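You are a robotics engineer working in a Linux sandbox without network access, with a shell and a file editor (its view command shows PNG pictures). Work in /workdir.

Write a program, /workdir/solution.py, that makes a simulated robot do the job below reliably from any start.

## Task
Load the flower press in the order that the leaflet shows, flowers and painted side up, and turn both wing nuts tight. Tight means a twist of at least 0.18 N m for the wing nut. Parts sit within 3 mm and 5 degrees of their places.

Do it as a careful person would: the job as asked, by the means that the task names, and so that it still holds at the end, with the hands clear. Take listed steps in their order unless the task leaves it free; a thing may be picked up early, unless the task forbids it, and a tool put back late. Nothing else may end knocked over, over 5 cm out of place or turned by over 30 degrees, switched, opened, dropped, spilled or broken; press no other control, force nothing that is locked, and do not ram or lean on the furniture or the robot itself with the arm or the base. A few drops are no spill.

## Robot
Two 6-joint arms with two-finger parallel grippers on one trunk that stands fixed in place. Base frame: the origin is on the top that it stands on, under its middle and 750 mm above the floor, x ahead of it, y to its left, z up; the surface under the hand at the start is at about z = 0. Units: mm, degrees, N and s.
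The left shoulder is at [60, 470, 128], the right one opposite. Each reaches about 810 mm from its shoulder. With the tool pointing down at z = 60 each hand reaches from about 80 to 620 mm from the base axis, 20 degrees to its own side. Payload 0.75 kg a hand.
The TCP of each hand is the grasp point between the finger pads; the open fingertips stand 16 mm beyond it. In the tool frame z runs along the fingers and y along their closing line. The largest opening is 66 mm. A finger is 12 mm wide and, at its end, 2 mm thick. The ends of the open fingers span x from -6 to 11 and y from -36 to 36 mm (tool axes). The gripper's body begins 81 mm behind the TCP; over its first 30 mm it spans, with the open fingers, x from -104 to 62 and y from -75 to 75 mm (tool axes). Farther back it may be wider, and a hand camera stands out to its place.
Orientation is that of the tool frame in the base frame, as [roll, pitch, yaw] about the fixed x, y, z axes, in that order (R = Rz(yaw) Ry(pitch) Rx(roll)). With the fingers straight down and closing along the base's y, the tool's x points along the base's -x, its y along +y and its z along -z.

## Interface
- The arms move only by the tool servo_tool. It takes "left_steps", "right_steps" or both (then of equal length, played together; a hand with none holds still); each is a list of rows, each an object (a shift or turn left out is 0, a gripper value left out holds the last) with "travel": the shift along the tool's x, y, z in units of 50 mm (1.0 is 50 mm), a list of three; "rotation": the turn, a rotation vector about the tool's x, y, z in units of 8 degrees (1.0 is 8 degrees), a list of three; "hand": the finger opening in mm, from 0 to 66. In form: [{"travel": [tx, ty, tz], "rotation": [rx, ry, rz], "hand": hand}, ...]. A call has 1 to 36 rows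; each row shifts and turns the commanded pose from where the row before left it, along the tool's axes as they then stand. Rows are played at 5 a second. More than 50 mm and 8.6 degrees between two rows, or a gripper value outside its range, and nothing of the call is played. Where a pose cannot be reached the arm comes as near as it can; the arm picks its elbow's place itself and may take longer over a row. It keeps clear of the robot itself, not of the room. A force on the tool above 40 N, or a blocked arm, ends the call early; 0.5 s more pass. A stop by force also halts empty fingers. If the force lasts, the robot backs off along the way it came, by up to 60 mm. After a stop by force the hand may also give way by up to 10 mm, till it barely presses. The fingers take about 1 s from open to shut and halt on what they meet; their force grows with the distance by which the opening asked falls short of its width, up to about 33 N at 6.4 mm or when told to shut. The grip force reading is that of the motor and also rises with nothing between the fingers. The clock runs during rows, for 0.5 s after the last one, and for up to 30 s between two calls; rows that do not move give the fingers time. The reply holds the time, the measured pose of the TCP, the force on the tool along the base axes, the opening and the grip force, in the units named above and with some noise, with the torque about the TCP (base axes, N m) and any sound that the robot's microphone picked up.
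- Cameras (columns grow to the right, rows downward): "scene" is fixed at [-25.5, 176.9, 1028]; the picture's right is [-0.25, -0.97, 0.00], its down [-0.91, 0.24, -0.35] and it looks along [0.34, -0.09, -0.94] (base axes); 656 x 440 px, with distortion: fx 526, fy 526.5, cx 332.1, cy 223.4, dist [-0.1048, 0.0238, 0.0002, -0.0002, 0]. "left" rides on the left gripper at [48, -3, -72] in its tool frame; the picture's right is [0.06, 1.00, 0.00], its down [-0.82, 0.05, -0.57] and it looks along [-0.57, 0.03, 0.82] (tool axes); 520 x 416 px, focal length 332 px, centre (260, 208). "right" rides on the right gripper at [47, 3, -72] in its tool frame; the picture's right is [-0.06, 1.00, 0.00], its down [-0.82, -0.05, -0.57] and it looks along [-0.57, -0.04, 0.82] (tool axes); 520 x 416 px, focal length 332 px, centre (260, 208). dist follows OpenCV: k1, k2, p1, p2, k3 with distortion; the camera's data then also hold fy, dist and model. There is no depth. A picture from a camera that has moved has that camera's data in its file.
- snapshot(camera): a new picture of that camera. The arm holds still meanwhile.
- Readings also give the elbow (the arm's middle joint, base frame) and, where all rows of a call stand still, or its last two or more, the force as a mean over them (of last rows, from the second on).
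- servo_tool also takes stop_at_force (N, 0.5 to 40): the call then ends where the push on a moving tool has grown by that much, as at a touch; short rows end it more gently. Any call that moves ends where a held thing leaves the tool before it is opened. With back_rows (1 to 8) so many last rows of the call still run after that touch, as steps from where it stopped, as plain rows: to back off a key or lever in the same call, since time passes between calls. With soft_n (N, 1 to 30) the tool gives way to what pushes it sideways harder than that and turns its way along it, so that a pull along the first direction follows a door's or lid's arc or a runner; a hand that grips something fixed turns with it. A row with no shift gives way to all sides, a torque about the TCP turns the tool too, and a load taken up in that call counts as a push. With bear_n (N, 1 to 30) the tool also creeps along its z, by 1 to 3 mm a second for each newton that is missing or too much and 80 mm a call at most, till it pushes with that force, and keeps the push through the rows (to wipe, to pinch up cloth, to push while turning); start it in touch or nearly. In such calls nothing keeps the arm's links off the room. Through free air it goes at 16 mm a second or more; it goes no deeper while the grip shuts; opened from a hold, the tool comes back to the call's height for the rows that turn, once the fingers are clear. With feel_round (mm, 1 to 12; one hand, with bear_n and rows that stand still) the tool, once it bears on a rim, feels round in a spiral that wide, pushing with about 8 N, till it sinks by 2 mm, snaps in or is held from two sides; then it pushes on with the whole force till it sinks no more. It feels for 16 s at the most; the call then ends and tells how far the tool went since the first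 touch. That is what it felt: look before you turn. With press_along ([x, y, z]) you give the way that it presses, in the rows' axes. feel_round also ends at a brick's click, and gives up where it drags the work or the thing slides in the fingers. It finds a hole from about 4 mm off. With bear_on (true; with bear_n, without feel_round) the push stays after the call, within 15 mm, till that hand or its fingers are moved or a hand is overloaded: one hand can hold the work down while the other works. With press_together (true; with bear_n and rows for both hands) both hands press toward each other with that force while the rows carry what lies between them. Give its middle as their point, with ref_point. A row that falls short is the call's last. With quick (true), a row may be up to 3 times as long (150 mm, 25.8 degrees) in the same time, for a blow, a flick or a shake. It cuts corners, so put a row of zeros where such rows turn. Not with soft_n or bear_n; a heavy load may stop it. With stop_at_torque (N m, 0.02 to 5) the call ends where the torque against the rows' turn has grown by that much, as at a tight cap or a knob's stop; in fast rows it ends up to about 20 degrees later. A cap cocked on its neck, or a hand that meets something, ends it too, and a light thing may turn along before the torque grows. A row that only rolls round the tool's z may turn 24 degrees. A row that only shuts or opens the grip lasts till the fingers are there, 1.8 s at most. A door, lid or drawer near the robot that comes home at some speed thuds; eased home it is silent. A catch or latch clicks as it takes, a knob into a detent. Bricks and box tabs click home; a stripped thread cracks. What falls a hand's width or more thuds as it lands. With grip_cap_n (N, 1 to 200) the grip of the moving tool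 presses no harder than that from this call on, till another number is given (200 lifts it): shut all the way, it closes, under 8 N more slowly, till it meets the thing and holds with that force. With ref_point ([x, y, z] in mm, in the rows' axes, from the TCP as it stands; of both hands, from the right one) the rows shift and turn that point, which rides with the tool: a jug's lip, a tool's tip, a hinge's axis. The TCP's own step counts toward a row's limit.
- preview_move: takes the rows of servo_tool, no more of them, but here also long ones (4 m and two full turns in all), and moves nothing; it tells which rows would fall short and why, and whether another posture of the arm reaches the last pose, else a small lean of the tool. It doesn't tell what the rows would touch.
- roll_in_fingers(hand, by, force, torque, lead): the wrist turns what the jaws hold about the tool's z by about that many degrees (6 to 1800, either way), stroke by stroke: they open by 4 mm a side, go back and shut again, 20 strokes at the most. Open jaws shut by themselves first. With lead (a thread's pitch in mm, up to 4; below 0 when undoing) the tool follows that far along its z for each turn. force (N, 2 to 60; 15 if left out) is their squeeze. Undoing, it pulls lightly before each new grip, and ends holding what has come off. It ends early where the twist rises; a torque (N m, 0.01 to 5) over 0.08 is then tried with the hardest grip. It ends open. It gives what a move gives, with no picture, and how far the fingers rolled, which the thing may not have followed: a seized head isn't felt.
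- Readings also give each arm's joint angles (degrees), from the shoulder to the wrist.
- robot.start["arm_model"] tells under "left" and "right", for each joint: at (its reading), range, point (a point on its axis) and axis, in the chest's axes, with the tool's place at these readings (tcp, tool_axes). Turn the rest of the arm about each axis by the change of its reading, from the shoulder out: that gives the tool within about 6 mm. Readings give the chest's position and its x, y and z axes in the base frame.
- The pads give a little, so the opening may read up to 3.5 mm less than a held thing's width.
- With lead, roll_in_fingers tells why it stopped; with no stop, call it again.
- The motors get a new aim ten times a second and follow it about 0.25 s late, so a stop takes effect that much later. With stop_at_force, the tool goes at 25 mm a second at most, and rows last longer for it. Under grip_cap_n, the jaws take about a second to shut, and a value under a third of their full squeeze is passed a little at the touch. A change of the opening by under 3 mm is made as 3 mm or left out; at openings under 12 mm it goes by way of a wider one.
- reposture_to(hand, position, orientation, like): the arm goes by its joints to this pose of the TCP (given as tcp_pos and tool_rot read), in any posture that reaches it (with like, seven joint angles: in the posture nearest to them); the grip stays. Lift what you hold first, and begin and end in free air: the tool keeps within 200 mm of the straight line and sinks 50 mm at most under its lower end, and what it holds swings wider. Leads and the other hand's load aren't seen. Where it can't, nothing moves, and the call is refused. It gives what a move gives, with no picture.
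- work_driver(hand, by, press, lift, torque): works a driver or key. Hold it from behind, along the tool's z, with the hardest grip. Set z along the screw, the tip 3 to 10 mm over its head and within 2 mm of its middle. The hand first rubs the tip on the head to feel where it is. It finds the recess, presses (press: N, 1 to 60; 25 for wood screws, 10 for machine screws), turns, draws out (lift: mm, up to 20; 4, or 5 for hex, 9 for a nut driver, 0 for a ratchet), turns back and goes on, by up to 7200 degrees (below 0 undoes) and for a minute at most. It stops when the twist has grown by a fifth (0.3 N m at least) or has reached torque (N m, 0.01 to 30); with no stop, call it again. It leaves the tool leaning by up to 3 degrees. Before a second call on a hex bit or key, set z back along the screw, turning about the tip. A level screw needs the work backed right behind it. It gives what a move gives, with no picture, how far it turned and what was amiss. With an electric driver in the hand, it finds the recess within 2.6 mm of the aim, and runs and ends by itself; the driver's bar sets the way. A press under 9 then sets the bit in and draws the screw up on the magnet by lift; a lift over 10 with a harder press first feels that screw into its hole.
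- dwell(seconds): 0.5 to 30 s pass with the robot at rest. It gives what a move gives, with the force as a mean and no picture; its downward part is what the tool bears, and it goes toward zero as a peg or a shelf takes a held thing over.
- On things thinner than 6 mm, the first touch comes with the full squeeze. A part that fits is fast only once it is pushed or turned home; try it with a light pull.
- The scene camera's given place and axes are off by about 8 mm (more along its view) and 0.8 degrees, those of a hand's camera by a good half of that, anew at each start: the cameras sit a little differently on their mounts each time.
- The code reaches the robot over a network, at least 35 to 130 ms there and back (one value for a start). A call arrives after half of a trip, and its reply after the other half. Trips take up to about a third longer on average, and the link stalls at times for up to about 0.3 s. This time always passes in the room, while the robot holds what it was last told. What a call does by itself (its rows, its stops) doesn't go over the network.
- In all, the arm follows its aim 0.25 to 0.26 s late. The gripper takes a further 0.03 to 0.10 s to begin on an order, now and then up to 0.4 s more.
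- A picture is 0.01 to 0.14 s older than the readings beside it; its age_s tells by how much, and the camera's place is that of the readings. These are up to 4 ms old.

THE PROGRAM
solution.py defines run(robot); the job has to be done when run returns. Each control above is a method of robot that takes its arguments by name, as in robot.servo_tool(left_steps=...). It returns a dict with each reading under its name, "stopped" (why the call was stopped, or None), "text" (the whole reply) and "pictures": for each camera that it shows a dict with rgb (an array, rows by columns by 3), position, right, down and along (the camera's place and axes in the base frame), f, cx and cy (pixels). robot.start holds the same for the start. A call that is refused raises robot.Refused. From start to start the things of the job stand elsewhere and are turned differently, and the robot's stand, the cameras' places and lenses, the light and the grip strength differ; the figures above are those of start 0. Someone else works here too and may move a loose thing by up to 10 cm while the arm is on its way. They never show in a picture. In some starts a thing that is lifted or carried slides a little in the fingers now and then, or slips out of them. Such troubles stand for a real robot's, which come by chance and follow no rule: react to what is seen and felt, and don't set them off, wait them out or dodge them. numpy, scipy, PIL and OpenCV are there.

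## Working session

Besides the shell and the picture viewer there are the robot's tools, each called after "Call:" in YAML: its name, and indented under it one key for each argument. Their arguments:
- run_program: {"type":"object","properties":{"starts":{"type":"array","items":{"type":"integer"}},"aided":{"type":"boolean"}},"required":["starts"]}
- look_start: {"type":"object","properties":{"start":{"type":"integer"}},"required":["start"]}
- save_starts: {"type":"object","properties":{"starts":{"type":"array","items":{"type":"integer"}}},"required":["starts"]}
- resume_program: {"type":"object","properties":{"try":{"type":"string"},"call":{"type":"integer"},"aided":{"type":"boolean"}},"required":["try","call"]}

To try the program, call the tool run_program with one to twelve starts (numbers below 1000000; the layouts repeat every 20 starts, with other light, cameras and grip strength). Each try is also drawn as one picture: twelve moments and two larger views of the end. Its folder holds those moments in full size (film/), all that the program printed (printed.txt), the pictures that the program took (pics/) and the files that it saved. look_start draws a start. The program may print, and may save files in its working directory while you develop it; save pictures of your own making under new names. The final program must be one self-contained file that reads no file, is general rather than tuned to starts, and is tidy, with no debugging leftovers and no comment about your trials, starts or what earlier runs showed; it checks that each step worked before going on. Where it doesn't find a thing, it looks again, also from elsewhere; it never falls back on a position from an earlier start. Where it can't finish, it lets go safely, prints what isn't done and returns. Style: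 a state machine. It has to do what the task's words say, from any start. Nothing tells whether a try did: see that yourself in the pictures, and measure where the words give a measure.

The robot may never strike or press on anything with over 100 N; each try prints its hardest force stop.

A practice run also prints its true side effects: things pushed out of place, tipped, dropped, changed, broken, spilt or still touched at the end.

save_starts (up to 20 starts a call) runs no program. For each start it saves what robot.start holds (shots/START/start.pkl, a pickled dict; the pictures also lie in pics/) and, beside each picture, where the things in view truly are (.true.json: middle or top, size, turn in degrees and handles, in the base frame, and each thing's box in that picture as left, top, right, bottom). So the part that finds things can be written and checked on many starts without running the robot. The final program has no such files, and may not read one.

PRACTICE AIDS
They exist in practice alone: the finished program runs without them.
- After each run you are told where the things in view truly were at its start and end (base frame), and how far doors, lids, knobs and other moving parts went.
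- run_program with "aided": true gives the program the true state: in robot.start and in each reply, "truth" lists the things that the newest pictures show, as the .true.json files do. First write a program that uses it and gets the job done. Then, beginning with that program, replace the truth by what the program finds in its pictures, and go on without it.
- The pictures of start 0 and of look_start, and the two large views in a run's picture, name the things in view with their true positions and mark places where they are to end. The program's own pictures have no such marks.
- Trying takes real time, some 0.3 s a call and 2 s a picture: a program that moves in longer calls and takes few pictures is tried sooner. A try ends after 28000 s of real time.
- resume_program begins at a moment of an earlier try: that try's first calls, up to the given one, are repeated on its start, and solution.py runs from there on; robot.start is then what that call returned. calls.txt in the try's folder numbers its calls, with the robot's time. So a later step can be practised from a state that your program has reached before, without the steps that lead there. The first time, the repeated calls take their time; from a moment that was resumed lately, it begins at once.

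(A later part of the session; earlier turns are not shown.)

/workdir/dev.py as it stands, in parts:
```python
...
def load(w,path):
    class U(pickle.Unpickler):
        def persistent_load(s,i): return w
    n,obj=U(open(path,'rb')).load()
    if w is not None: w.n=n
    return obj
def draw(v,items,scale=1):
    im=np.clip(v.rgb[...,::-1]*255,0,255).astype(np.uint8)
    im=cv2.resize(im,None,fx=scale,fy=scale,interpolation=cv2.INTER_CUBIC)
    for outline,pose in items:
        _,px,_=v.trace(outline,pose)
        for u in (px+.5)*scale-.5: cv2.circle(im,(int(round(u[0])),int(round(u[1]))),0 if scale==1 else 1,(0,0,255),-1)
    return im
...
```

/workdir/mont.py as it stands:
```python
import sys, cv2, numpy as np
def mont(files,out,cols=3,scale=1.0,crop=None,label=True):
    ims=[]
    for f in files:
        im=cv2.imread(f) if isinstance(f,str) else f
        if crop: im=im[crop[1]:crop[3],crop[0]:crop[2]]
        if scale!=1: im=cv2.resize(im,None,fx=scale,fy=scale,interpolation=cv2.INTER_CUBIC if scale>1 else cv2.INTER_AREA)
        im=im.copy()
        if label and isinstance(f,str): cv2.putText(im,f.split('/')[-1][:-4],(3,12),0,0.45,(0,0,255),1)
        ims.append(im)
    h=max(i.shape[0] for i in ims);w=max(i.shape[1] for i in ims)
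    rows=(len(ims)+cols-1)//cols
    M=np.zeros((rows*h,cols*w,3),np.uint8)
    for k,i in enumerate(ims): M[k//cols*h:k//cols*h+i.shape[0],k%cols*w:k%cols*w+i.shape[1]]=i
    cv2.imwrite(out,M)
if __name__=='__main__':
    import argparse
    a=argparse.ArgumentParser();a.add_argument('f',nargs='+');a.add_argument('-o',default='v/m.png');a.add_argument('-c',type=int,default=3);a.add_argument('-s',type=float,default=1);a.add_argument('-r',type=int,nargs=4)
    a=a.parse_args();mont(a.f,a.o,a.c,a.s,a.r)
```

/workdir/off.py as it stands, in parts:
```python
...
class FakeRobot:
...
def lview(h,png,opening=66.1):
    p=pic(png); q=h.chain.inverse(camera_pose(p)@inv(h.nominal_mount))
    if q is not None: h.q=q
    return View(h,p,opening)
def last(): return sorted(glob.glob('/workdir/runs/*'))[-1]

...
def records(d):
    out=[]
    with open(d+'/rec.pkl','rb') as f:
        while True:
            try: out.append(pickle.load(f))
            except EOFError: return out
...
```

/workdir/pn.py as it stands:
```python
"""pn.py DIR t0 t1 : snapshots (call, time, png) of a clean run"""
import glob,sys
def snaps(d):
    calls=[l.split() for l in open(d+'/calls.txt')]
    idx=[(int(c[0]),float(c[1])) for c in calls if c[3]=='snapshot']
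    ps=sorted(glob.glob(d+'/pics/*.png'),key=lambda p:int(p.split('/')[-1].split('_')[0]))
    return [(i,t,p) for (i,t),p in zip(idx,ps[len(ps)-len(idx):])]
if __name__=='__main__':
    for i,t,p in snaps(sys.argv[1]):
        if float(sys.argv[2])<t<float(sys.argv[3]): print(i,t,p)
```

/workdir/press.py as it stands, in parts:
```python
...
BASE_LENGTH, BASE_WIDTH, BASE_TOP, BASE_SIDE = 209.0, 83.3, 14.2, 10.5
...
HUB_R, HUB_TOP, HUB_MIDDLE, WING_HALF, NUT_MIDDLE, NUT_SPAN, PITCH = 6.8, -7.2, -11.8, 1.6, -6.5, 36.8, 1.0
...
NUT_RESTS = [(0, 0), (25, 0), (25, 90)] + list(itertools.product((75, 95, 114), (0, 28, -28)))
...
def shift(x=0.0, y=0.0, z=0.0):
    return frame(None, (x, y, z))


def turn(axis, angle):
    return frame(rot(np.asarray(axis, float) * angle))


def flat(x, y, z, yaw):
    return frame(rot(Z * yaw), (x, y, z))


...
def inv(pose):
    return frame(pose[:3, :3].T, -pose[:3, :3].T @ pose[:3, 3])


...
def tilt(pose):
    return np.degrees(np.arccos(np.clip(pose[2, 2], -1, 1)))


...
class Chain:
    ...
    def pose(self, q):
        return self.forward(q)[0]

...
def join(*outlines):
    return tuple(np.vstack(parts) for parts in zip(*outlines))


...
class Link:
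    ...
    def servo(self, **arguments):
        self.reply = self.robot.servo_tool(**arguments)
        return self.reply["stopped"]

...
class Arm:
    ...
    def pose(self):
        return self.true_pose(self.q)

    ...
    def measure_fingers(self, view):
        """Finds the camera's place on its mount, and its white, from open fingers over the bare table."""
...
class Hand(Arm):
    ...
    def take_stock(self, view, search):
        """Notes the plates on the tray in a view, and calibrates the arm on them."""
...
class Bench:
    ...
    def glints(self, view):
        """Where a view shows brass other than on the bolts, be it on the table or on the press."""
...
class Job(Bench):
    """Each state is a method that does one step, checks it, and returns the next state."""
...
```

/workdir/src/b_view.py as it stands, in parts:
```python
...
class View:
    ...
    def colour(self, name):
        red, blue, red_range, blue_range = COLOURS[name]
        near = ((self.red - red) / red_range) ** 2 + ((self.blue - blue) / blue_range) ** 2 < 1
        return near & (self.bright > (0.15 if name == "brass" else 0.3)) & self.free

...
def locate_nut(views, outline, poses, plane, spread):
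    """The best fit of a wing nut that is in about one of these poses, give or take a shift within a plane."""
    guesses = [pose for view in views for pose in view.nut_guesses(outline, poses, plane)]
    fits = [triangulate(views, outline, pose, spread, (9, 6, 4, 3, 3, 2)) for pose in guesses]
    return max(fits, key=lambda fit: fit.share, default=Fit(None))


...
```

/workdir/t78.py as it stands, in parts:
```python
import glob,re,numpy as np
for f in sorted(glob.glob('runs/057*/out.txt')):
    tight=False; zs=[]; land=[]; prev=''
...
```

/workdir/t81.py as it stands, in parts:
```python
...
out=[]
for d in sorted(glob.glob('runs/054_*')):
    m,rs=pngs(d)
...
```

```bash
cd /workdir && cat > t91.py <<'E'
from off import *
import re,collections,sys
C=collections.Counter()
for d in sorted(glob.glob('runs/057_*')+glob.glob('runs/054_*')):
    rs=records(d)
    st=[(l.split()[1],int(l.split('call')[1].split()[0])) for l in open(d+'/out.txt') if l.startswith('STATE')]
    def state(i): return [s for s,c in st if c<i][-1]
    for i,(n,a,r) in enumerate(rs,1):
        if n=='servo_tool' and not isinstance(r,str):
            for l in r['text'].splitlines():
                if not re.match(r'^(time_s|left_|right_|chest|truth)',l):
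                    C[(state(i),re.sub(r'-?[\d.]+','#',l)[:230])]+=1
for k,v in sorted(C.items()): print(v,k)
E
python3 t91.py | cut -c1-300 | head -70
```

```text
1 ('check_base', 'heard: thud')
88 ('check_base', "left joints allow a turn about the tool's z of: [#, #]")
114 ('check_base', "right joints allow a turn about the tool's z of: [#, #]")
53 ('check_part', "left joints allow a turn about the tool's z of: [#, #]")
25 ('check_part', "right joints allow a turn about the tool's z of: [#, #]")
304 ('fetch_base', "left joints allow a turn about the tool's z of: [#, #]")
360 ('fetch_base', "right joints allow a turn about the tool's z of: [#, #]")
8 ('fetch_base', 'stopped in row # (left hand): the held thing left the tool; the commanded pose is now the measured one')
1 ('fetch_base', 'stopped in row # (right hand): the held thing left the tool; the commanded pose is now the measured one')
66 ('fetch_nut', "left joints allow a turn about the tool's z of: [#, #]")
648 ('fetch_nut', "right joints allow a turn about the tool's z of: [#, #]")
403 ('fit_nut', "left joints allow a turn about the tool's z of: [#, #]")
121 ('fit_nut', "right joints allow a turn about the tool's z of: [#, #]")
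2740 ('fit_part', "left joints allow a turn about the tool's z of: [#, #]")
2604 ('fit_part', "right joints allow a turn about the tool's z of: [#, #]")
278 ('pass_nut', "left joints allow a turn about the tool's z of: [#, #]")
150 ('pass_nut', "right joints allow a turn about the tool's z of: [#, #]")
157 ('put_back', "left joints allow a turn about the tool's z of: [#, #]")
201 ('put_back', "right joints allow a turn about the tool's z of: [#, #]")
33 ('read', "left joints allow a turn about the tool's z of: [#, #]")
57 ('read', "right joints allow a turn about the tool's z of: [#, #]")
144 ('study', "left joints allow a turn about the tool's z of: [#, #]")
152 ('study', "right joints allow a turn about the tool's z of: [#, #]")
225 ('survey', "left joints allow a turn about the tool's z of: [#, #]")
216 ('survey', "right joints allow a turn about the tool's z of: [#, #]")
492 ('tighten', "left joints allow a turn about the tool's z of: [#, #]")
1 ('tighten', "right hand out of reach, approached as far as the arm can: row # (row #: the arm can't take that pose from this posture; short by # mm and # degrees)")
3938 ('tighten', "right joints allow a turn about the tool's z of: [#, #]")
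4 ('tighten', 'stopped in row # (right hand): the held thing left the tool; the commanded pose is now the measured one')
```

```bash
cd /workdir && cat > t92.py <<'E'
from off import *
import re,sys
for d in sorted(glob.glob('runs/057_*')+glob.glob('runs/054_*')):
    rs=records(d)
    st=[(l.split()[1],int(l.split('call')[1].split()[0])) for l in open(d+'/out.txt') if l.startswith('STATE')]
    for k,(s,c) in enumerate(st):
        if s!='pass_nut': continue
        out=[]; seen=0
        for i in range(c,st[k+1][1]):
            n,a,r=rs[i]
            if n=='snapshot': seen+=1; out.append('|')
            elif seen and 'left_steps' in a and len(a['left_steps'])>=13 and 'hand' not in a['left_steps'][0]:
                out.append(f"{r['left_tcp_pos'][2]:.1f}/{r['right_tcp_pos'][2]:.1f}({r['left_wrist_force'][2]:.0f})")
        if sum(o!='|' for o in out)>=4: print(d[5:],' '.join(out))
E
python3 t92.py | cut -c1-260
```

```text
054_start115 | 106.2/113.7(1) 104.7/113.4(-2) 105.1/112.9(-1) 110.1/112.6(-0) | 104.7/112.4(-2) | |
054_start115 | 103.5/112.7(-1) 104.8/112.5(-1) 103.7/112.3(-1) 104.3/112.2(-3) | |
054_start116 | 109.6/107.4(-1) 110.2/107.0(-2) 112.9/106.6(-1) | 106.6/106.3(-1) 108.3/106.1(-1) | |
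054_start120 | 105.5/107.7(-2) 105.2/107.3(-2) 112.4/107.0(1) 110.4/106.7(-0) | 106.8/106.5(1) | |
054_start120 | 113.9/106.6(-2) 115.9/106.2(-5) 115.4/106.0(-3) 123.2/105.7(-4) | 119.5/105.5(-3) 116.3/105.3(-3) | |
054_start121 | 101.1/95.9(-1) 106.2/95.6(-1) 102.0/95.4(0) 102.5/95.4(-2) | |
054_start121 | 95.9/95.6(-2) 101.9/95.2(-1) 100.0/94.7(-3) | 138.2/136.1(-4) |
054_start123 | 112.3/99.5(2) 106.6/99.1(-1) 110.0/98.6(1) 108.1/98.4(-4) | |
054_start123 | 102.8/98.5(-1) 102.9/98.0(-2) 101.1/97.8(-2) 104.9/97.5(-0) | |
054_start126 | 116.9/108.7(0) 97.5/108.4(3) 105.8/108.0(-4) 113.8/107.7(-2) | |
054_start130 | 119.8/111.6(-2) 105.9/111.2(-2) 121.3/110.8(2) 118.8/110.5(-0) | 110.2/110.3(-3) 115.0/110.1(2) 116.4/109.9(1) | |
054_start135 | 111.4/112.4(-1) 97.3/112.0(-2) 104.5/111.7(-3) 102.7/111.5(-2) | 104.5/111.2(-0) 109.1/111.0(-2) 108.8/110.8(-2) 101.2/110.7(-1) | 108.6/110.6(-2) 103.0/110.5(-1) 103.6/110.4(-1) 105.3/110.4(-1) | |
054_start135 | 107.6/113.3(-1) 113.8/112.9(-1) 105.1/112.5(-1) 112.8/112.2(-0) | 105.2/112.0(-0) | |
057_start141 | 107.9/99.9(-3) 114.9/99.5(-1) 115.5/99.1(-2) 112.4/98.8(-1) | 104.0/98.6(-2) | |
057_start144 | 108.2/108.4(-1) 109.4/108.1(-2) 111.7/107.6(-3) 116.9/107.3(-1) | 109.3/107.1(-4) | |
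057_start145 | 116.3/102.7(-0) 121.6/102.2(1) 123.2/101.9(-1) 115.9/101.6(0) | |
057_start147 | 110.5/103.0(-2) 111.5/102.7(-0) 109.8/102.6(-3) 110.5/102.4(-3) | |
057_start147 | 117.2/104.2(-0) 113.4/103.9(-2) 115.3/103.7(-1) 119.3/103.3(-0) | 117.3/103.0(-1) 113.7/102.9(-1) 114.6/102.8(-2) | |
057_start150 | 109.8/112.1(-2) 121.4/111.6(-0) 113.7/111.2(1) 120.3/110.9(1) | 112.8/110.7(1) 124.3/110.5(3) 116.5/110.4(-0) | |
```

```bash
cd /workdir && python3 pn.py runs/059_start208 780 1230 | awk '{printf "%s %s %s; ", $1,$2,substr($3,24)}'; echo; python3 pn.py runs/059_start207 900 1530 | awk '{printf "%s %s %s; ", $1,$2,substr($3,24)}'
```

```text
398 804.7 448_left.png; 403 819.6 454_left.png; 407 830.6 458_left.png; 412 839.3 463_left.png; 416 851.7 467_left.png; 417 852.0 468_right.png; 424 871.2 476_left.png; 428 876.8 480_left.png; 431 883.5 483_right.png; 433 886.5 485_right.png; 435 889.7 487_right.png; 437 892.8 489_right.png; 439 897.6 492_right.png; 441 900.0 494_right.png; 443 902.0 496_right.png; 445 904.7 498_right.png; 447 907.0 500_right.png; 449 909.8 502_right.png; 451 912.1 504_right.png; 453 914.7 506_right.png; 455 917.0 508_right.png; 457 921.2 510_right.png; 460 925.5 513_right.png; 463 931.2 516_left.png; 465 933.6 518_left.png; 467 935.7 520_left.png; 469 938.3 522_left.png; 471 940.6 524_left.png; 473 943.6 526_left.png; 475 945.8 529_left.png; 477 948.6 531_left.png; 479 950.9 533_left.png; 481 955.1 535_left.png; 484 959.4 538_left.png; 491 970.0 545_left.png; 493 972.6 547_left.png; 495 975.3 549_left.png; 497 979.4 551_left.png; 500 984.2 554_right.png; 502 987.5 556_right.png; 504 990.7 558_right.png; 506 995.0 560_right.png; 508 997.0 563_right.png; 510 999.7 565_right.png; 512 1001.9 567_right.png; 514 1004.8 569_right.png; 516 1007.1 571_right.png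; 518 1009.7 573_right.png; 520 1012.0 575_right.png; 522 1016.3 577_right.png; 525 1020.8 580_right.png; 528 1027.9 583_left.png; 530 1030.5 585_left.png; 532 1032.5 587_left.png; 534 1035.3 589_left.png; 536 1037.8 591_left.png; 538 1040.8 593_left.png; 540 1043.0 595_left.png; 542 1045.7 597_left.png; 544 1047.9 599_left.png; 547 1054.2 603_left.png; 549 1056.5 605_left.png; 551 1059.8 607_left.png; 553 1062.2 609_left.png; 555 1064.8 611_left.png; 557 1067.7 613_left.png; 565 1080.2 621_left.png; 567 1082.6 623_left.png; 569 1085.5 625_left.png; 571 1089.7 627_left.png; 574 1097.5 630_right.png; 576 1099.9 632_right.png; 578 1103.4 634_right.png; 580 1106.2 637_right.png; 582 1113.5 639_right.png; 593 1135.2 650_left.png; 598 1150.0 655_left.png; 601 1157.6 658_left.png; 606 1166.0 664_left.png; 610 1177.3 668_left.png; 611 1177.6 669_right.png; 617 1192.9 675_left.png; 621 1198.9 679_left.png; 630 1223.2 688_right.png; 
436 901.5 488_right.png; 438 904.6 490_right.png; 440 908.4 492_right.png; 451 930.7 504_left.png; 456 945.5 509_left.png; 461 954.1 514_left.png; 464 959.3 517_left.png; 465 959.6 518_right.png; 471 975.4 525_left.png; 475 981.9 529_left.png; 482 1000.1 536_right.png; 487 1007.7 541_right.png; 490 1015.1 545_right.png; 493 1021.8 548_right.png; 496 1028.5 551_right.png; 499 1035.0 554_right.png; 502 1041.6 557_right.png; 505 1043.7 560_right.png; 508 1050.3 563_right.png; 511 1056.8 566_right.png; 514 1063.8 569_right.png; 517 1065.9 572_right.png; 520 1072.5 576_right.png; 523 1074.7 579_right.png; 526 1076.8 582_right.png; 538 1089.5 594_right.png; 541 1091.7 597_right.png; 553 1104.3 609_right.png; 564 1116.8 620_right.png; 567 1119.0 623_right.png; 586 1146.6 643_right.png; 588 1148.5 645_right.png; 602 1174.9 659_right.png; 611 1199.1 669_right.png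; 620 1218.1 678_right.png; 637 1245.4 695_right.png; 643 1259.4 702_right.png; 650 1271.6 709_right.png; 655 1277.5 714_right.png; 664 1292.0 723_right.png; 670 1305.8 729_right.png; 676 1317.5 736_right.png; 679 1324.9 739_right.png; 682 1331.4 742_right.png; 685 1338.3 745_right.png; 688 1345.3 748_right.png; 691 1351.8 751_right.png; 694 1358.8 754_right.png; 697 1365.8 757_right.png; 700 1372.4 760_right.png; 703 1379.8 763_right.png; 715 1393.2 776_right.png; 718 1395.3 779_right.png; 721 1397.4 782_right.png; 732 1409.7 793_right.png; 744 1422.5 805_right.png; 752 1430.1 813_right.png; 760 1446.1 821_right.png; 766 1459.5 828_right.png; 771 1467.2 833_right.png; 776 1473.5 838_right.png; 785 1492.9 847_right.png; 789 1498.6 851_right.png; 803 1523.5 865_right.png; 
```

```bash
cd /workdir && P=runs/059_start208/pics; python3 mont.py $P/483_right.png $P/485_right.png $P/487_right.png $P/489_right.png $P/492_right.png $P/494_right.png $P/554_right.png $P/556_right.png $P/558_right.png $P/560_right.png $P/563_right.png $P/565_right.png $P/630_right.png $P/632_right.png $P/634_right.png $P/637_right.png -o v/m.png -c 4 -s 0.7
```

```text
(no output)
```

View /workdir/v/m.png

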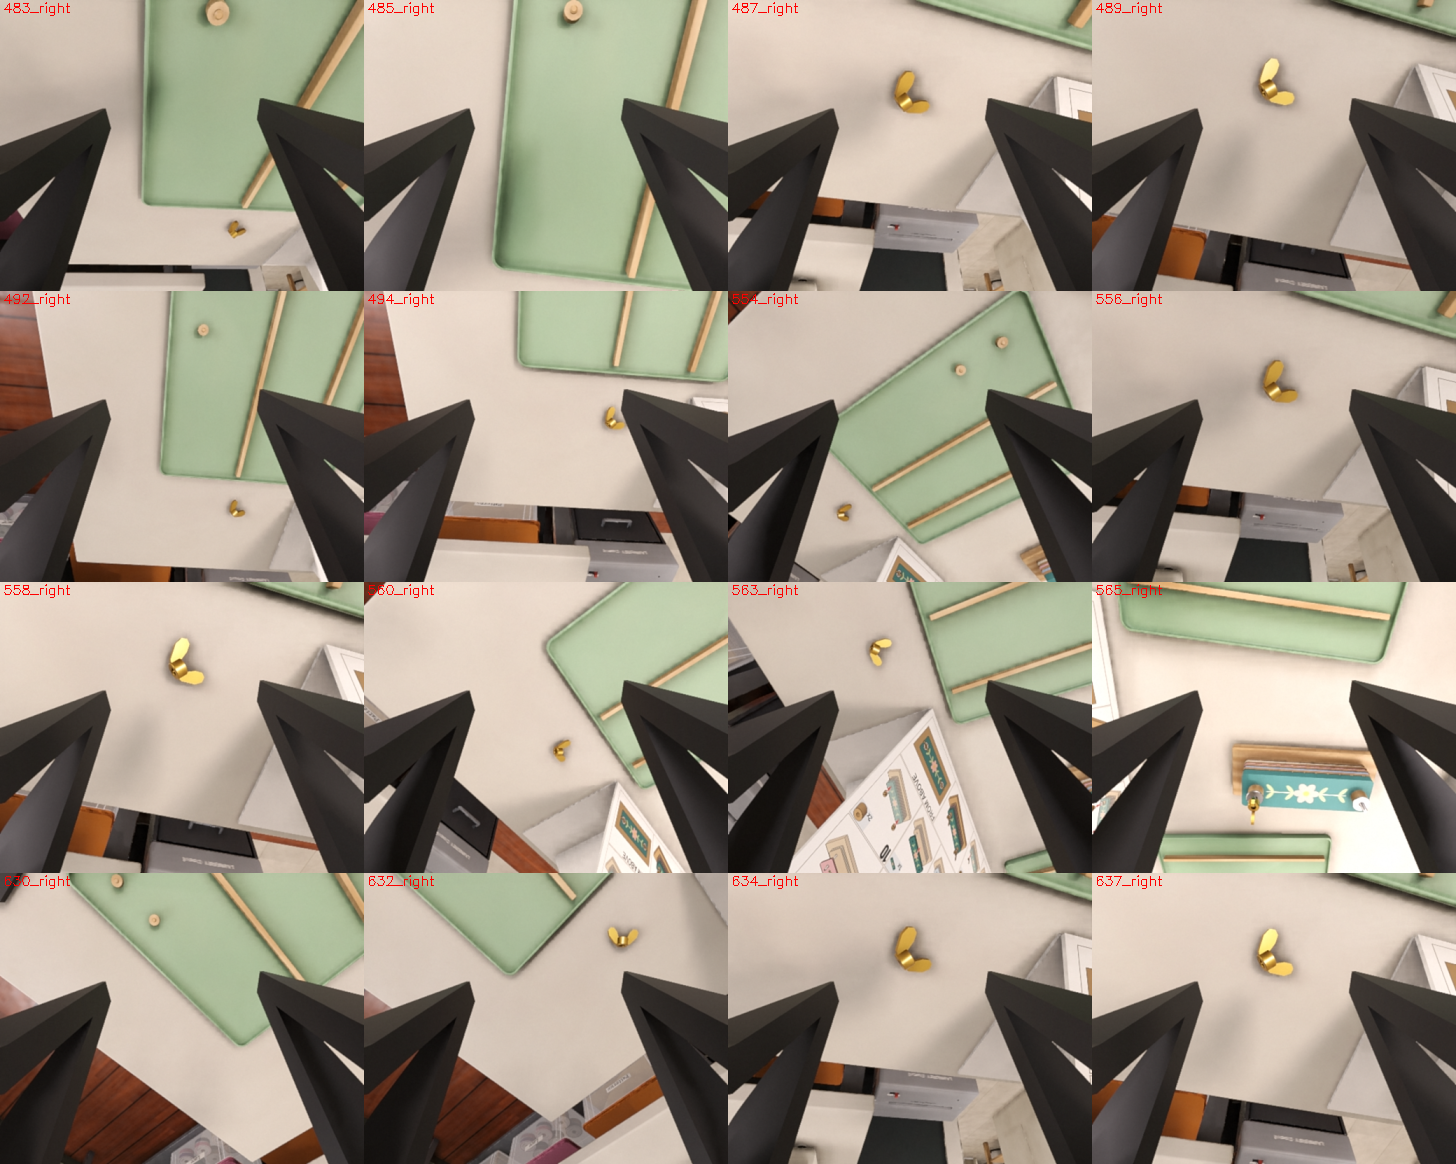

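```bash
cd /workdir && cat > t93.py <<'E'
from off import *
from pn import snaps
def calibrated(d,n,side):
    start=pickle.load(open(f'shots/{n}/start.pkl','rb'))
    J=Job(FakeRobot(start)); h=getattr(J,side)
    ps=[p for i,t,p in snaps(d) if side in p]
    assert h.measure_fingers(lview(h,ps[0]))
    for k,p in enumerate(ps[1:7]): h.take_stock(lview(h,p),k<3)
    J.base=flat(270,0,BASE_TOP,0); J.stack=38; J.covered=[31.5,15]
    return J,h
if __name__=='__main__':
    d='runs/059_start208'
    J,h=calibrated(d,208,'right'); print(h.errors,h.white)
    ims=[]
    for a,b in ((487,489),(556,558),(634,637)):
        views=[lview(h,f'{d}/pics/{n}_right.png') for n in (b,a)]
        for v in views: ims.append(cv2.cvtColor((v.colour('brass')*255).astype(np.uint8),cv2.COLOR_GRAY2BGR)[60:220,180:340])
        near=J.glints(views[0]); print(a,b,near,J.glints(views[1]))
        if not near: continue
        poses=[flat(*near[0],yaw)@turn(Y,lean)@turn(Z,roll)@shift(z=-NUT_MIDDLE) for lean,roll in NUT_RESTS for yaw in range(0,360 if lean else 180,10)]
        fit=locate_nut(views,nut_outline,poses,np.array([X,Y]),(6,6,6,10,15,10))
        print(fit.share,fit.count,None if fit.pose is None else (fit.pose[:3,3],tilt(fit.pose)))
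        for v in views:
            if fit.pose is not None: ims.append(draw(v,[(nut_outline,inv(v.camera)@fit.pose)],1)[60:220,180:340])
    mont(ims,'v/m.png',4,2)
E
python3 t93.py; grep -n "def brass_spots" -A22 src/b_view.py; grep -n "def colour" -A25 src/b_view.py; grep -n "def nut_guesses" -A32 src/b_view.py
```

```text
[-0.03 -0.16  0.33  2.11 -1.91 -5.1   0.48  0.2  -1.01  0.53 -5.03  0.45  0.25  0.4 ] [1.08 1.   0.93]
487 489 [array([ 570.9 , -308.94,    8.  ])] [array([ 572.74, -303.66,    8.  ])]
0.5493827160493827 89.0 (array([ 572.02, -298.16,    1.74]), np.float64(110.89871507851086))
556 558 [array([ 572.64, -308.66,    8.  ])] [array([ 573.07, -303.39,    8.  ])]
0.5533333333333333 83.0 (array([ 565.45, -301.05,    8.47]), np.float64(112.03454295948119))
634 637 [array([ 580.87, -301.35,    8.  ])] [array([ 572.89, -303.58,    8.  ])]
0.9503105590062112 153.0 (array([ 572.71, -297.94,    0.26]), np.float64(112.50493558199115))
506:    def brass_spots(self, z):
507-        """Places at this height where there is about a nut's worth of brass."""
508-        grid, pixels, visible = self.from_above(z, 2.0, 260.0)
509-        brass = self.sample(self.colour("brass").astype(np.float32), pixels) * visible
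510-        amount = 4 * cv2.filter2D(brass, -1, cv2.getStructuringElement(cv2.MORPH_ELLIPSE, (25, 25)).astype(np.float32))
511-        spots = []
512-        while amount.max() > 45 and len(spots) < 5:
513-            near = np.linalg.norm(grid - grid[np.unravel_index(amount.argmax(), amount.shape)], axis=2) < 25
514-            spots.append(np.average(grid[near], 0, brass[near] + 1e-6))
515-            amount[np.linalg.norm(grid - spots[-1], axis=2) < 42] = 0
516-        return spots
517-
518-    def nut_guesses(self, outline, poses, plane, most=8):
519-        """Those of these poses, shifted within a plane, in which a nut's silhouette best matches the brass."""
520-        image, into, guesses = cv2.GaussianBlur(self.brassiness(), (0, 0), 1.0), inv(self.camera), []
521-        grid, middle = np.arange(-12, 12.1, 1.5), apply(poses[0], Z * NUT_MIDDLE)
522-        offsets = np.array([(a, b) for a in grid for b in grid]) @ plane
523-        moved = self.pixels(middle + offsets) - self.pixels(middle)
524-        for pose in poses:
525-            _, pixels, across = self.trace(outline, into @ pose)
526-            tried = pixels + moved[:, None]
527-            if len(pixels) > 20:
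528-                score = (self.sample(image, tried - 2.5 * across) - self.sample(image, tried + 2.5 * across)).sum(1)
254:    def colour(self, name):
255-        red, blue, red_range, blue_range = COLOURS[name]
256-        near = ((self.red - red) / red_range) ** 2 + ((self.blue - blue) / blue_range) ** 2 < 1
257-        return near & (self.bright > (0.15 if name == "brass" else 0.3)) & self.free
258-
259-    @staticmethod
260-    def sample(image, pixels):
261-        pixels = pixels.astype(np.float32)
262-        return cv2.remap(image, pixels[..., 0], pixels[..., 1], cv2.INTER_LINEAR, borderMode=cv2.BORDER_REPLICATE)
263-
264-    def trace(self, outline, pose):
265-        """The visible points of an outline at this pose in the camera's frame, their pixels and their normals."""
266-        points, normals, tangents = outline(inv(pose)[:3, 3])
267-        seen = apply(pose, points)
268-        pixels = self.project(seen)
269-        across = unit((self.project(apply(pose, points + 0.1 * tangents)) - pixels)[:, ::-1] * [1, -1])
270-        across *= np.sign(((self.project(apply(pose, points + 0.1 * normals)) - pixels) * across).sum(1))[:, None]
271-        keep = self.sees(pixels) & (seen[:, 2] > 20)
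272-        return points[keep], pixels[keep], across[keep]
273-
274-    def edges(self, pixels, across, reach):
275-        """How far the likeliest edge lies along each normal, and its strength."""
276-        steps = np.arange(-reach - 1, reach + 1.01, 0.5)
277-        along = across[:, ::-1] * [1, -1]
278-        line = pixels[:, None] + steps[:, None] * across[:, None]
279-        profile = sum(self.sample(self.lab, line + k * along[:, None]) for k in (-1, 0, 1)) / 3
518:    def nut_guesses(self, outline, poses, plane, most=8):
519-        """Those of these poses, shifted within a plane, in which a nut's silhouette best matches the brass."""
520-        image, into, guesses = cv2.GaussianBlur(self.brassiness(), (0, 0), 1.0), inv(self.camera), []
521-        grid, middle = np.arange(-12, 12.1, 1.5), apply(poses[0], Z * NUT_MIDDLE)
522-        offsets = np.array([(a, b) for a in grid for b in grid]) @ plane
523-        moved = self.pixels(middle + offsets) - self.pixels(middle)
524-        for pose in poses:
525-            _, pixels, across = self.trace(outline, into @ pose)
526-            tried = pixels + moved[:, None]
527-            if len(pixels) > 20:
528-                score = (self.sample(image, tried - 2.5 * across) - self.sample(image, tried + 2.5 * across)).sum(1)
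529-                guesses.append((score.max() / (len(pixels) + 30), shift(*offsets[score.argmax()]) @ pose))
530-        return [pose for _, pose in sorted(guesses, key=lambda guess: -guess[0])[:most]]
531-
532-
533-def locate_nut(views, outline, poses, plane, spread):
534-    """The best fit of a wing nut that is in about one of these poses, give or take a shift within a plane."""
535-    guesses = [pose for view in views for pose in view.nut_guesses(outline, poses, plane)]
536-    fits = [triangulate(views, outline, pose, spread, (9, 6, 4, 3, 3, 2)) for pose in guesses]
537-    return max(fits, key=lambda fit: fit.share, default=Fit(None))
538-
539-
540-# ---------------------------------------------------------------- the leaflet
541-
542-# How strongly a panel that shows each plate is tinted green, yellow, pink and blue.
543-DRAWN = {"card": (0.01, 0.33, 0.01, 0.01), "lavender": (0.0, 0.13, 0.02, 0.0), "fern": (0.0, 0.12, 0.14, 0.0),
544-         "daisy": (0.12, 0.13, 0.02, 0.07), "board": (0.42, 0.13, 0.0, 0.0)}
545-
546-
547-def stroke(y, height, length, slope=0.0):
548-    """Points along a line on the leaflet's sheet, given by its middle, in the leaflet's frame."""
549-    along = np.linspace(-length / 2, length / 2, 14)
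550-    return apply(turn(Y, LEAFLET_LEAN), np.c_[0 * along, y + along, height + slope * along])
```

View /workdir/v/m.png

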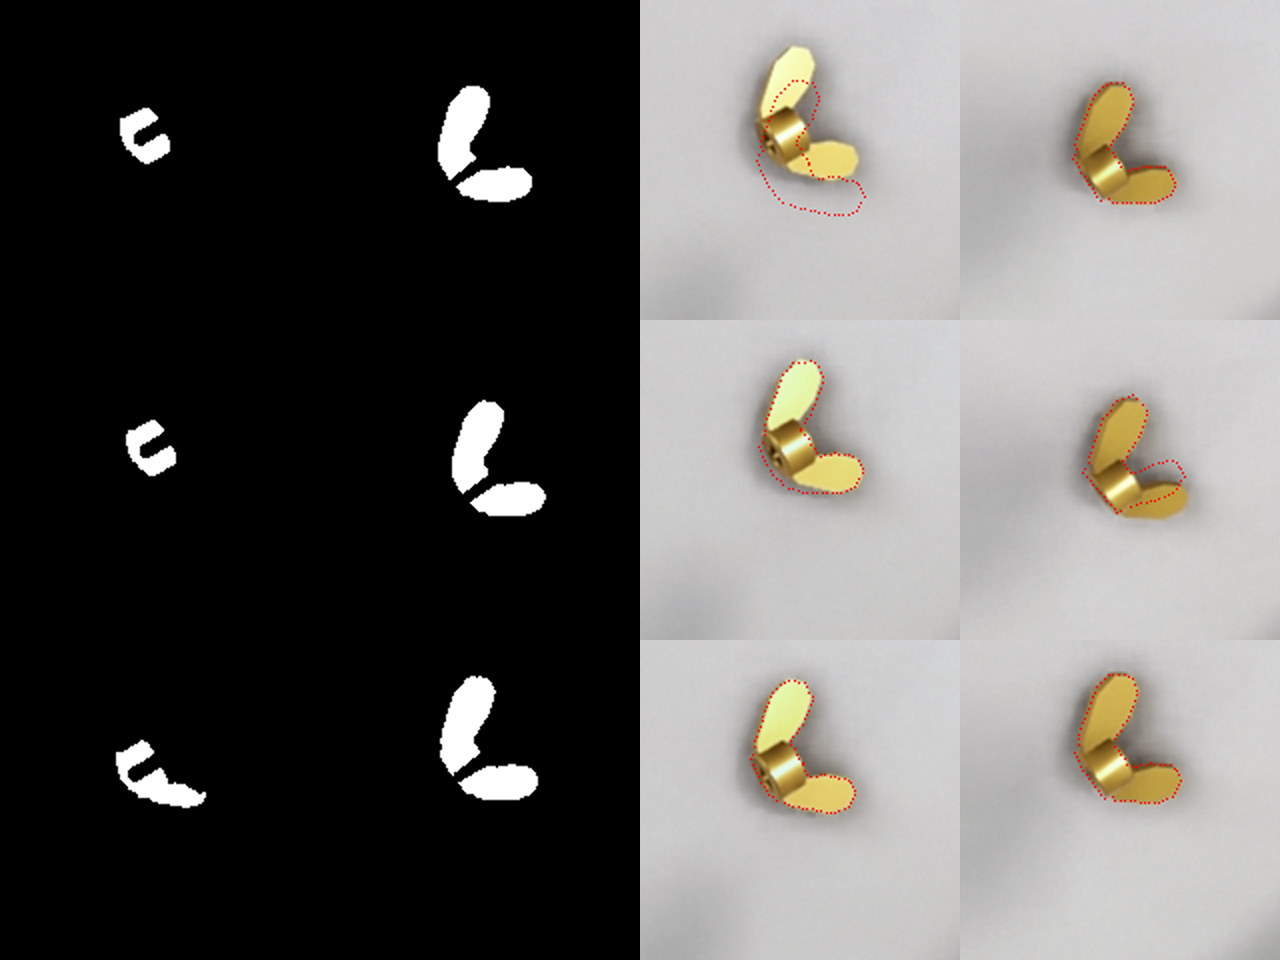

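```bash
cd /workdir && cat > t94.py <<'E'
from t93 import *
d='runs/059_start208'
J,h=calibrated(d,208,'right')
for a,b in ((487,489),(556,558),(634,637)):
    views=[lview(h,f'{d}/pics/{n}_right.png') for n in (b,a)]
    near=J.glints(views[0])
    for rise in (0,-6,6):
        t=time.time()
        poses=[shift(z=rise)@flat(*near[0],yaw)@turn(Y,lean)@turn(Z,roll)@shift(z=-NUT_MIDDLE) for lean,roll in NUT_RESTS for yaw in range(0,360 if lean else 180,10)]
        fit=locate_nut(views,nut_outline,poses,np.array([X,Y]),(6,6,6,10,15,10))
        print(a,rise,round(fit.share,2),fit.count,None if fit.pose is None else (fit.pose[:3,3],round(tilt(fit.pose))),round(time.time()-t,1))
E
python3 t94.py; grep -h "^  nut " runs/057_*/out.txt runs/054_*/out.txt | sed -E 's/\[\(\[.*//' | tr -d '[]' | awk '$5<40 {print $5, $7, $9}' | sort -n | awk '{printf "%s/%s/%s  ", $1,$2,$3}'
```

```text
487 0 0.55 89.0 (array([ 572.02, -298.16,    1.74]), 111) 1.3
487 -6 0.56 92.0 (array([ 572.14, -298.1 ,    1.45]), 112) 1.3
487 6 0.48 69.0 (array([ 563.59, -300.3 ,    8.52]), 91) 1.3
556 0 0.55 83.0 (array([ 565.45, -301.05,    8.47]), 112) 1.3
556 -6 0.6 98.0 (array([ 572.97, -297.89,    0.05]), 113) 1.2
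556 6 0.54 86.0 (array([ 565.12, -299.3 ,   11.96]), 106) 1.3
634 0 0.95 153.0 (array([ 572.71, -297.94,    0.26]), 113) 1.3
634 -6 0.96 154.0 (array([ 572.7 , -297.93,    0.27]), 113) 1.3
634 6 0.96 155.0 (array([ 572.69, -297.93,    0.28]), 113) 1.3
0.18/112.15/0.81  0.39/113.38/0.99  0.65/113.42/0.94  0.87/112.86/0.99  1./113.17/0.89  1.33/114.24/0.52  1.44/113.73/0.97  1.46/114.19/0.94  1.5/113.37/0.92  1.66/114.1/0.94  2.29/111.72/0.97  2.92/112.92/0.95  2.94/113.29/0.97  3.18/113.51/0.99  3.84/105.08/0.94  3.86/113.83/1.0  4.3/113.56/0.99  4.92/114.61/0.88  6.42/91.35/0.97  9.35/91.85/0.94  9.63/90.98/0.9  9.77/73.73/0.88  9.79/93.34/0.95  9.99/91.84/0.94  10.09/84.32/0.96  10.29/79.46/0.96  10.3/76.76/0.96  10.3/90.25/0.98  10.47/89.84/0.95  10.63/90.53/0.89  11.02/89.99/1.0  11.08/89.68/0.93  11.31/90.35/0.97  11.39/88.41/1.0  11.46/86.83/0.9  11.57/88.68/0.92  11.77/89.12/0.95  11.86/91.51/0.9  12./75.31/0.94  12.02/89.48/0.94  12.04/89.99/0.93  12.24/92.84/0.76  12.34/92.56/0.87  12.49/88.22/0.96  17.39/1.46/0.81  19.73/1.32/0.98  19.75/2.57/0.84  20.2/0.62/0.9  20.6/0.07/0.97  20.61/1.14/0.97  20.82/1.27/0.9  
```

```bash
cd /workdir && P=runs/059_start207/pics; awk '$2>1110 && $2<1300' runs/059_start207/calls.txt | awk '{printf "%s %s %s; ",$1,$2,substr($4,1,2)}'; python3 mont.py $P/620_right.png $P/623_right.png $P/643_right.png $P/645_right.png $P/659_right.png $P/669_right.png $P/678_right.png $P/695_right.png $P/702_right.png $P/709_right.png $P/714_right.png $P/723_right.png -o v/m2.png -c 4 -s 0.7
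```

```text
559 1110.7 se; 560 1111.5 se; 561 1112.3 se; 562 1113.2 se; 563 1116.7 se; 564 1116.8 sn; 565 1118.0 se; 566 1118.8 se; 567 1119.0 sn; 568 1120.6 se; 569 1121.4 se; 570 1122.3 se; 571 1123.2 se; 572 1124.0 se; 573 1124.9 se; 574 1126.2 se; 575 1127.1 se; 576 1128.4 se; 577 1129.8 se; 578 1131.4 se; 579 1132.5 se; 580 1136.7 se; 581 1138.0 se; 582 1139.9 se; 583 1142.1 se; 584 1144.0 se; 585 1146.4 se; 586 1146.6 sn; 587 1148.3 se; 588 1148.5 sn; 589 1151.8 se; 590 1155.6 se; 591 1159.1 se; 592 1160.5 se; 593 1161.6 se; 594 1162.4 se; 595 1164.1 se; 596 1165.5 se; 597 1166.9 se; 598 1168.2 se; 599 1170.0 se; 600 1171.9 se; 601 1174.8 se; 602 1174.9 sn; 603 1177.4 se; 604 1179.9 se; 605 1184.1 se; 606 1187.6 se; 607 1191.0 se; 608 1194.5 se; 609 1196.5 se; 610 1199.0 se; 611 1199.1 sn; 612 1203.1 se; 613 1206.6 se; 614 1210.0 se; 615 1213.5 se; 616 1214.9 se; 617 1216.0 se; 618 1217.0 se; 619 1218.0 se; 620 1218.1 sn; 621 1220.5 se; 622 1221.3 se; 623 1222.2 se; 624 1223.6 se; 625 1224.9 se; 626 1226.2 se; 627 1227.7 se; 628 1229.3 se; 629 1230.8 se; 630 1231.8 se; 631 1236.1 se; 632 1237.4 se; 633 1239.3 se; 634 1241.3 se; 635 1243.2 se; 636 1245.3 se; 637 1245.4 sn; 638 1247.9 se; 639 1250.4 se; 640 1254.7 se; 641 1256.7 se; 642 1259.3 se; 643 1259.4 sn; 644 1263.6 se; 645 1267.0 se; 646 1268.5 se; 647 1269.5 se; 648 1270.6 se; 649 1271.4 se; 650 1271.6 sn; 651 1274.0 se; 652 1274.8 se; 653 1275.7 se; 654 1277.4 se; 655 1277.5 sn; 656 1279.1 se; 657 1280.1 se; 658 1282.6 se; 659 1283.8 se; 660 1285.7 se; 661 1287.9 se; 662 1289.8 se; 663 1291.9 se; 664 1292.0 sn; 665 1294.5 se; 666 1297.2 se; 
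```

View /workdir/v/m2.png

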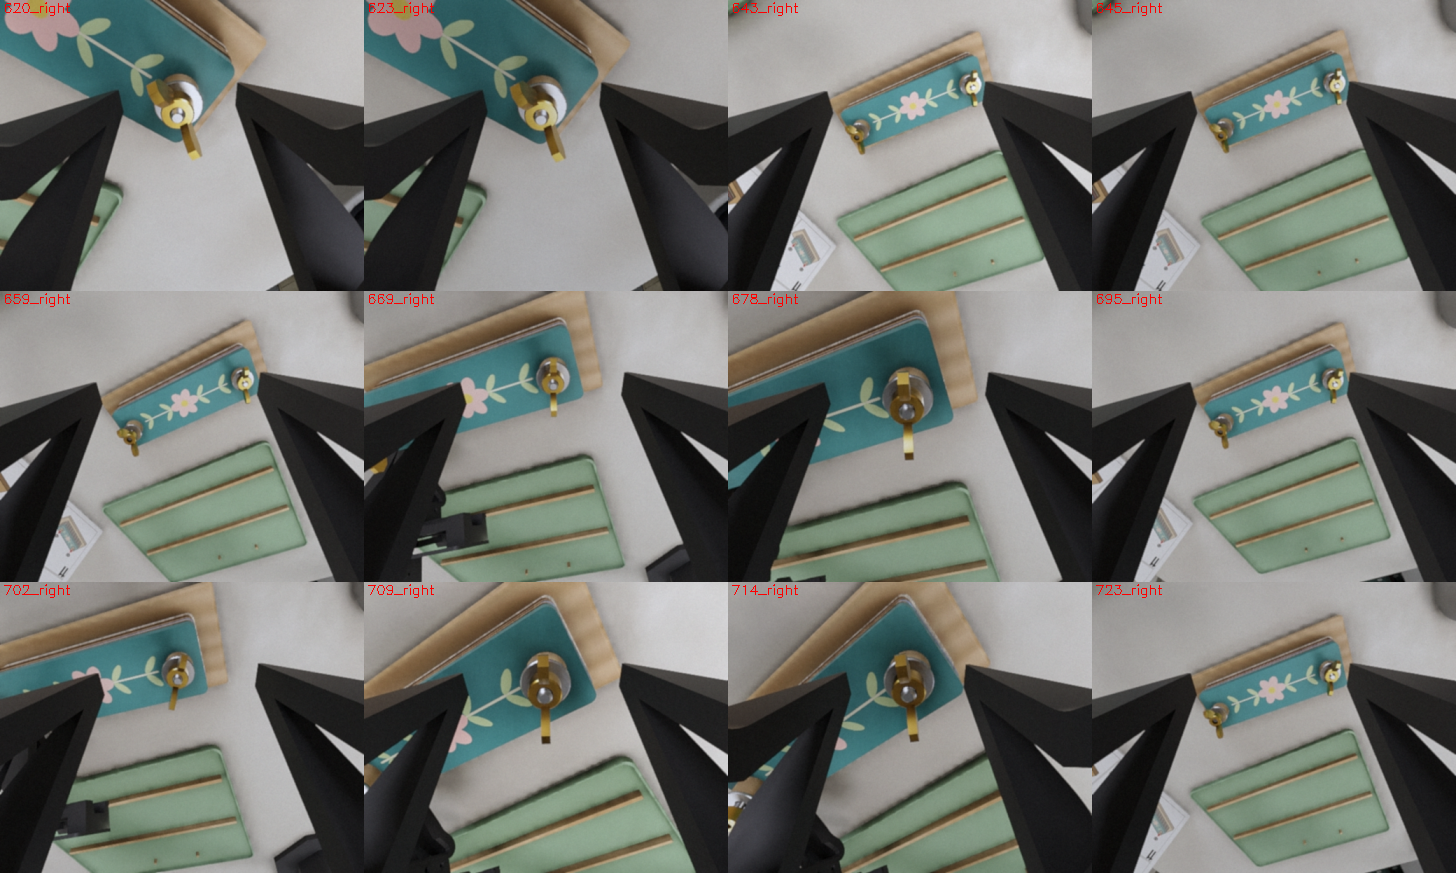

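```bash
cd /workdir && cat > t95.py <<'E'
from t93 import *
d='runs/059_start208'
J,h=calibrated(d,208,'right')
views=[lview(h,f'{d}/pics/{n}_right.png') for n in (637,634)]
near=J.glints(views[0])
poses=[flat(*near[0],yaw)@turn(Y,lean)@turn(Z,roll)@shift(z=-NUT_MIDDLE) for lean,roll in NUT_RESTS for yaw in range(0,360 if lean else 180,10)]
ref=locate_nut(views,nut_outline,poses,np.array([X,Y]),(6,6,6,10,15,10)).pose
for n in (487,489,556,558,634,637):
    p=pic(f'{d}/pics/{n}_right.png'); v=lview(h,f'{d}/pics/{n}_right.png')
    f=locate_nut([v],nut_outline,[ref],np.array([X,Y]),(6,6,0.01,1,1,1))
    print(n,p['position'],p['along'],p['age_s'],h.q,round(f.share,2),(f.pose-ref)[:3,3])
E
python3 t95.py; awk '$1>=434 && $1<=438 || $1>=501 && $1<=505 || $1>=577 && $1<=581' runs/059_start208/calls.txt; grep -n "def triangulate" -A25 src/b_view.py
```

```text
487 [482.3, -328.8, 152.8] [0.6832, 0.112, -0.7215] 0.046 [18.15 26.   80.34 -2.09 65.19  5.27] 0.94 [ 0.36  0.1  -0.37]
489 [541.3, -309.4, 175.0] [0.3815, -0.0053, -0.9244] 0.027 [ 18.02  60.44  17.05  -2.16 116.05   5.06] 0.49 [-9.32 -3.    0.5 ]
556 [483.1, -331.5, 153.9] [0.6864, 0.1096, -0.7189] 0.034 [17.91 25.84 80.36 -2.41 65.15  5.03] 0.9 [ 0.3   0.09 -0.31]
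558 [542.2, -310.4, 180.0] [0.3939, -0.0007, -0.9191] 0.055 [ 17.97  61.77  13.2   -2.44 117.77   4.47] 0.56 [-7.01 -2.59 -0.01]
634 [492.0, -327.1, 153.8] [0.6921, 0.1143, -0.7126] 0.028 [18.03 27.5  77.6  -2.21 65.71  5.04] 0.91 [-0.47 -0.    0.72]
637 [533.9, -312.0, 180.0] [0.4668, 0.0283, -0.8839] 0.046 [ 18.01  48.51  37.84  -1.87 101.44   5.22] 0.99 [ 0.14 -0.09 -0.38]
434 889.4 s servo_tool
435 889.7 s snapshot
436 892.6 s servo_tool
437 892.8 s snapshot
438 897.5 s servo_tool
501 987.4 s servo_tool
502 987.5 s snapshot
503 990.5 s servo_tool
504 990.7 s snapshot
505 994.9 s servo_tool
577 1103.3 s servo_tool
578 1103.4 s snapshot
579 1106.1 s servo_tool
580 1106.2 s snapshot
581 1113.4 s servo_tool
188:def triangulate(views, outline, pose, spread, reaches):
189-    """Refines a pose in the base frame on several views at once."""
190-    return fit_outline([(view, inv(view.camera)) for view in views], outline, pose, spread, reaches)
191-
192-
193-class View:
194-    """One picture from a hand's camera, evened out in brightness and colour."""
195-
196-    def __init__(self, arm, picture, opening):
197-        self.arm, self.opening = arm, opening
198-        self.f = picture["f"]
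199-        self.centre = np.array([picture["cx"], picture["cy"]]) - 0.5
200-        self.q = arm.chain.inverse(camera_pose(picture) @ inv(arm.nominal_mount), arm.q)
201-        self.raw = picture["rgb"]
202-        self.height, self.width = self.raw.shape[:2]
203-        self.develop()
204-
205-    def develop(self):
206-        self.free = self.free_of_fingers()
207-        rgb = self.raw.astype(np.float32) + 1
208-        clipped = np.clip((rgb.min(2, keepdims=True) - 235) / 20, 0, 1)
209-        rgb = rgb / (self.arm.white * (1 - clipped) + clipped).astype(np.float32)
210-        self.rgb = rgb / np.float32(np.percentile(rgb.max(2)[self.free], 80) / 0.82)
211-        lab = cv2.cvtColor(np.clip(self.rgb / 1.15, 0, 1), cv2.COLOR_RGB2Lab) * np.float32([0.65, 1.1, 1.1])
212-        self.lab = cv2.GaussianBlur(lab, (0, 0), 0.7)
213-        smooth = cv2.GaussianBlur(self.rgb, (0, 0), 0.9) + 0.01
```

```bash
cd /workdir && cat > t96.py <<'E'
from off import *
import re
rows=[]
for d in sorted(glob.glob('runs/057_*')+glob.glob('runs/054_*')+glob.glob('runs/049_*')):
    rs=records(d)
    sn=[(r['time_s'],r[a['camera']+'_joint angles']) for n,a,r in rs if n=='snapshot' and 'time_s' in r]
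    if not sn:
        sn=[];last=None
        for n,a,r in rs:
            if n=='servo_tool' and not isinstance(r,str): last=r
            if n=='snapshot': sn.append((last['time_s'],last[a['camera']+'_joint angles']))
    for l in open(d+'/out.txt'):
        m=re.match(r'  nut (\d+) \[([^\]]*)\] ([\d.]+)',l)
        if m and float(m[2].split()[2])<40:
            t=int(m[1]); q=[s for s in sn if s[0]<t+0.6][-1][1]
            rows.append((q[3],float(m[3]),d[5:],t))
for r in sorted(rows)[:30]: print(r)
E
python3 t96.py
```

```text
(15.8, 0.52, '057_start148', 766)
(16.9, 0.99, '054_start130', 839)
(21.9, 0.81, '057_start148', 884)
(29.2, 0.96, '049_start46', 731)
(29.6, 0.97, '054_start126', 715)
(33.4, 0.88, '057_start153', 756)
(34.6, 0.99, '057_start147', 900)
(37.4, 1.0, '054_start127', 807)
(38.3, 0.96, '049_start47', 773)
(43.8, 0.99, '057_start150', 828)
(44.2, 0.96, '057_start149', 673)
(48.0, 0.94, '057_start143', 920)
(53.5, 0.94, '054_start122', 989)
(56.4, 0.89, '057_start142', 823)
(56.8, 0.95, '049_start42', 816)
(57.3, 0.97, '054_start124', 903)
(58.1, 0.96, '057_start141', 1027)
(58.7, 0.69, '049_start41', 757)
(58.7, 0.95, '049_start44', 801)
(59.8, 0.96, '057_start141', 934)
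(60.2, 0.94, '054_start121', 811)
(61.3, 0.9, '049_start43', 764)
(61.5, 0.94, '054_start123', 774)
(64.5, 0.94, '054_start115', 788)
(65.0, 0.9, '057_start145', 734)
(65.2, 0.99, '057_start144', 695)
(65.4, 0.95, '054_start135', 808)
(68.0, 0.94, '054_start125', 654)
(68.7, 0.91, '049_start45', 710)
(71.7, 0.95, '057_start140', 739)
```

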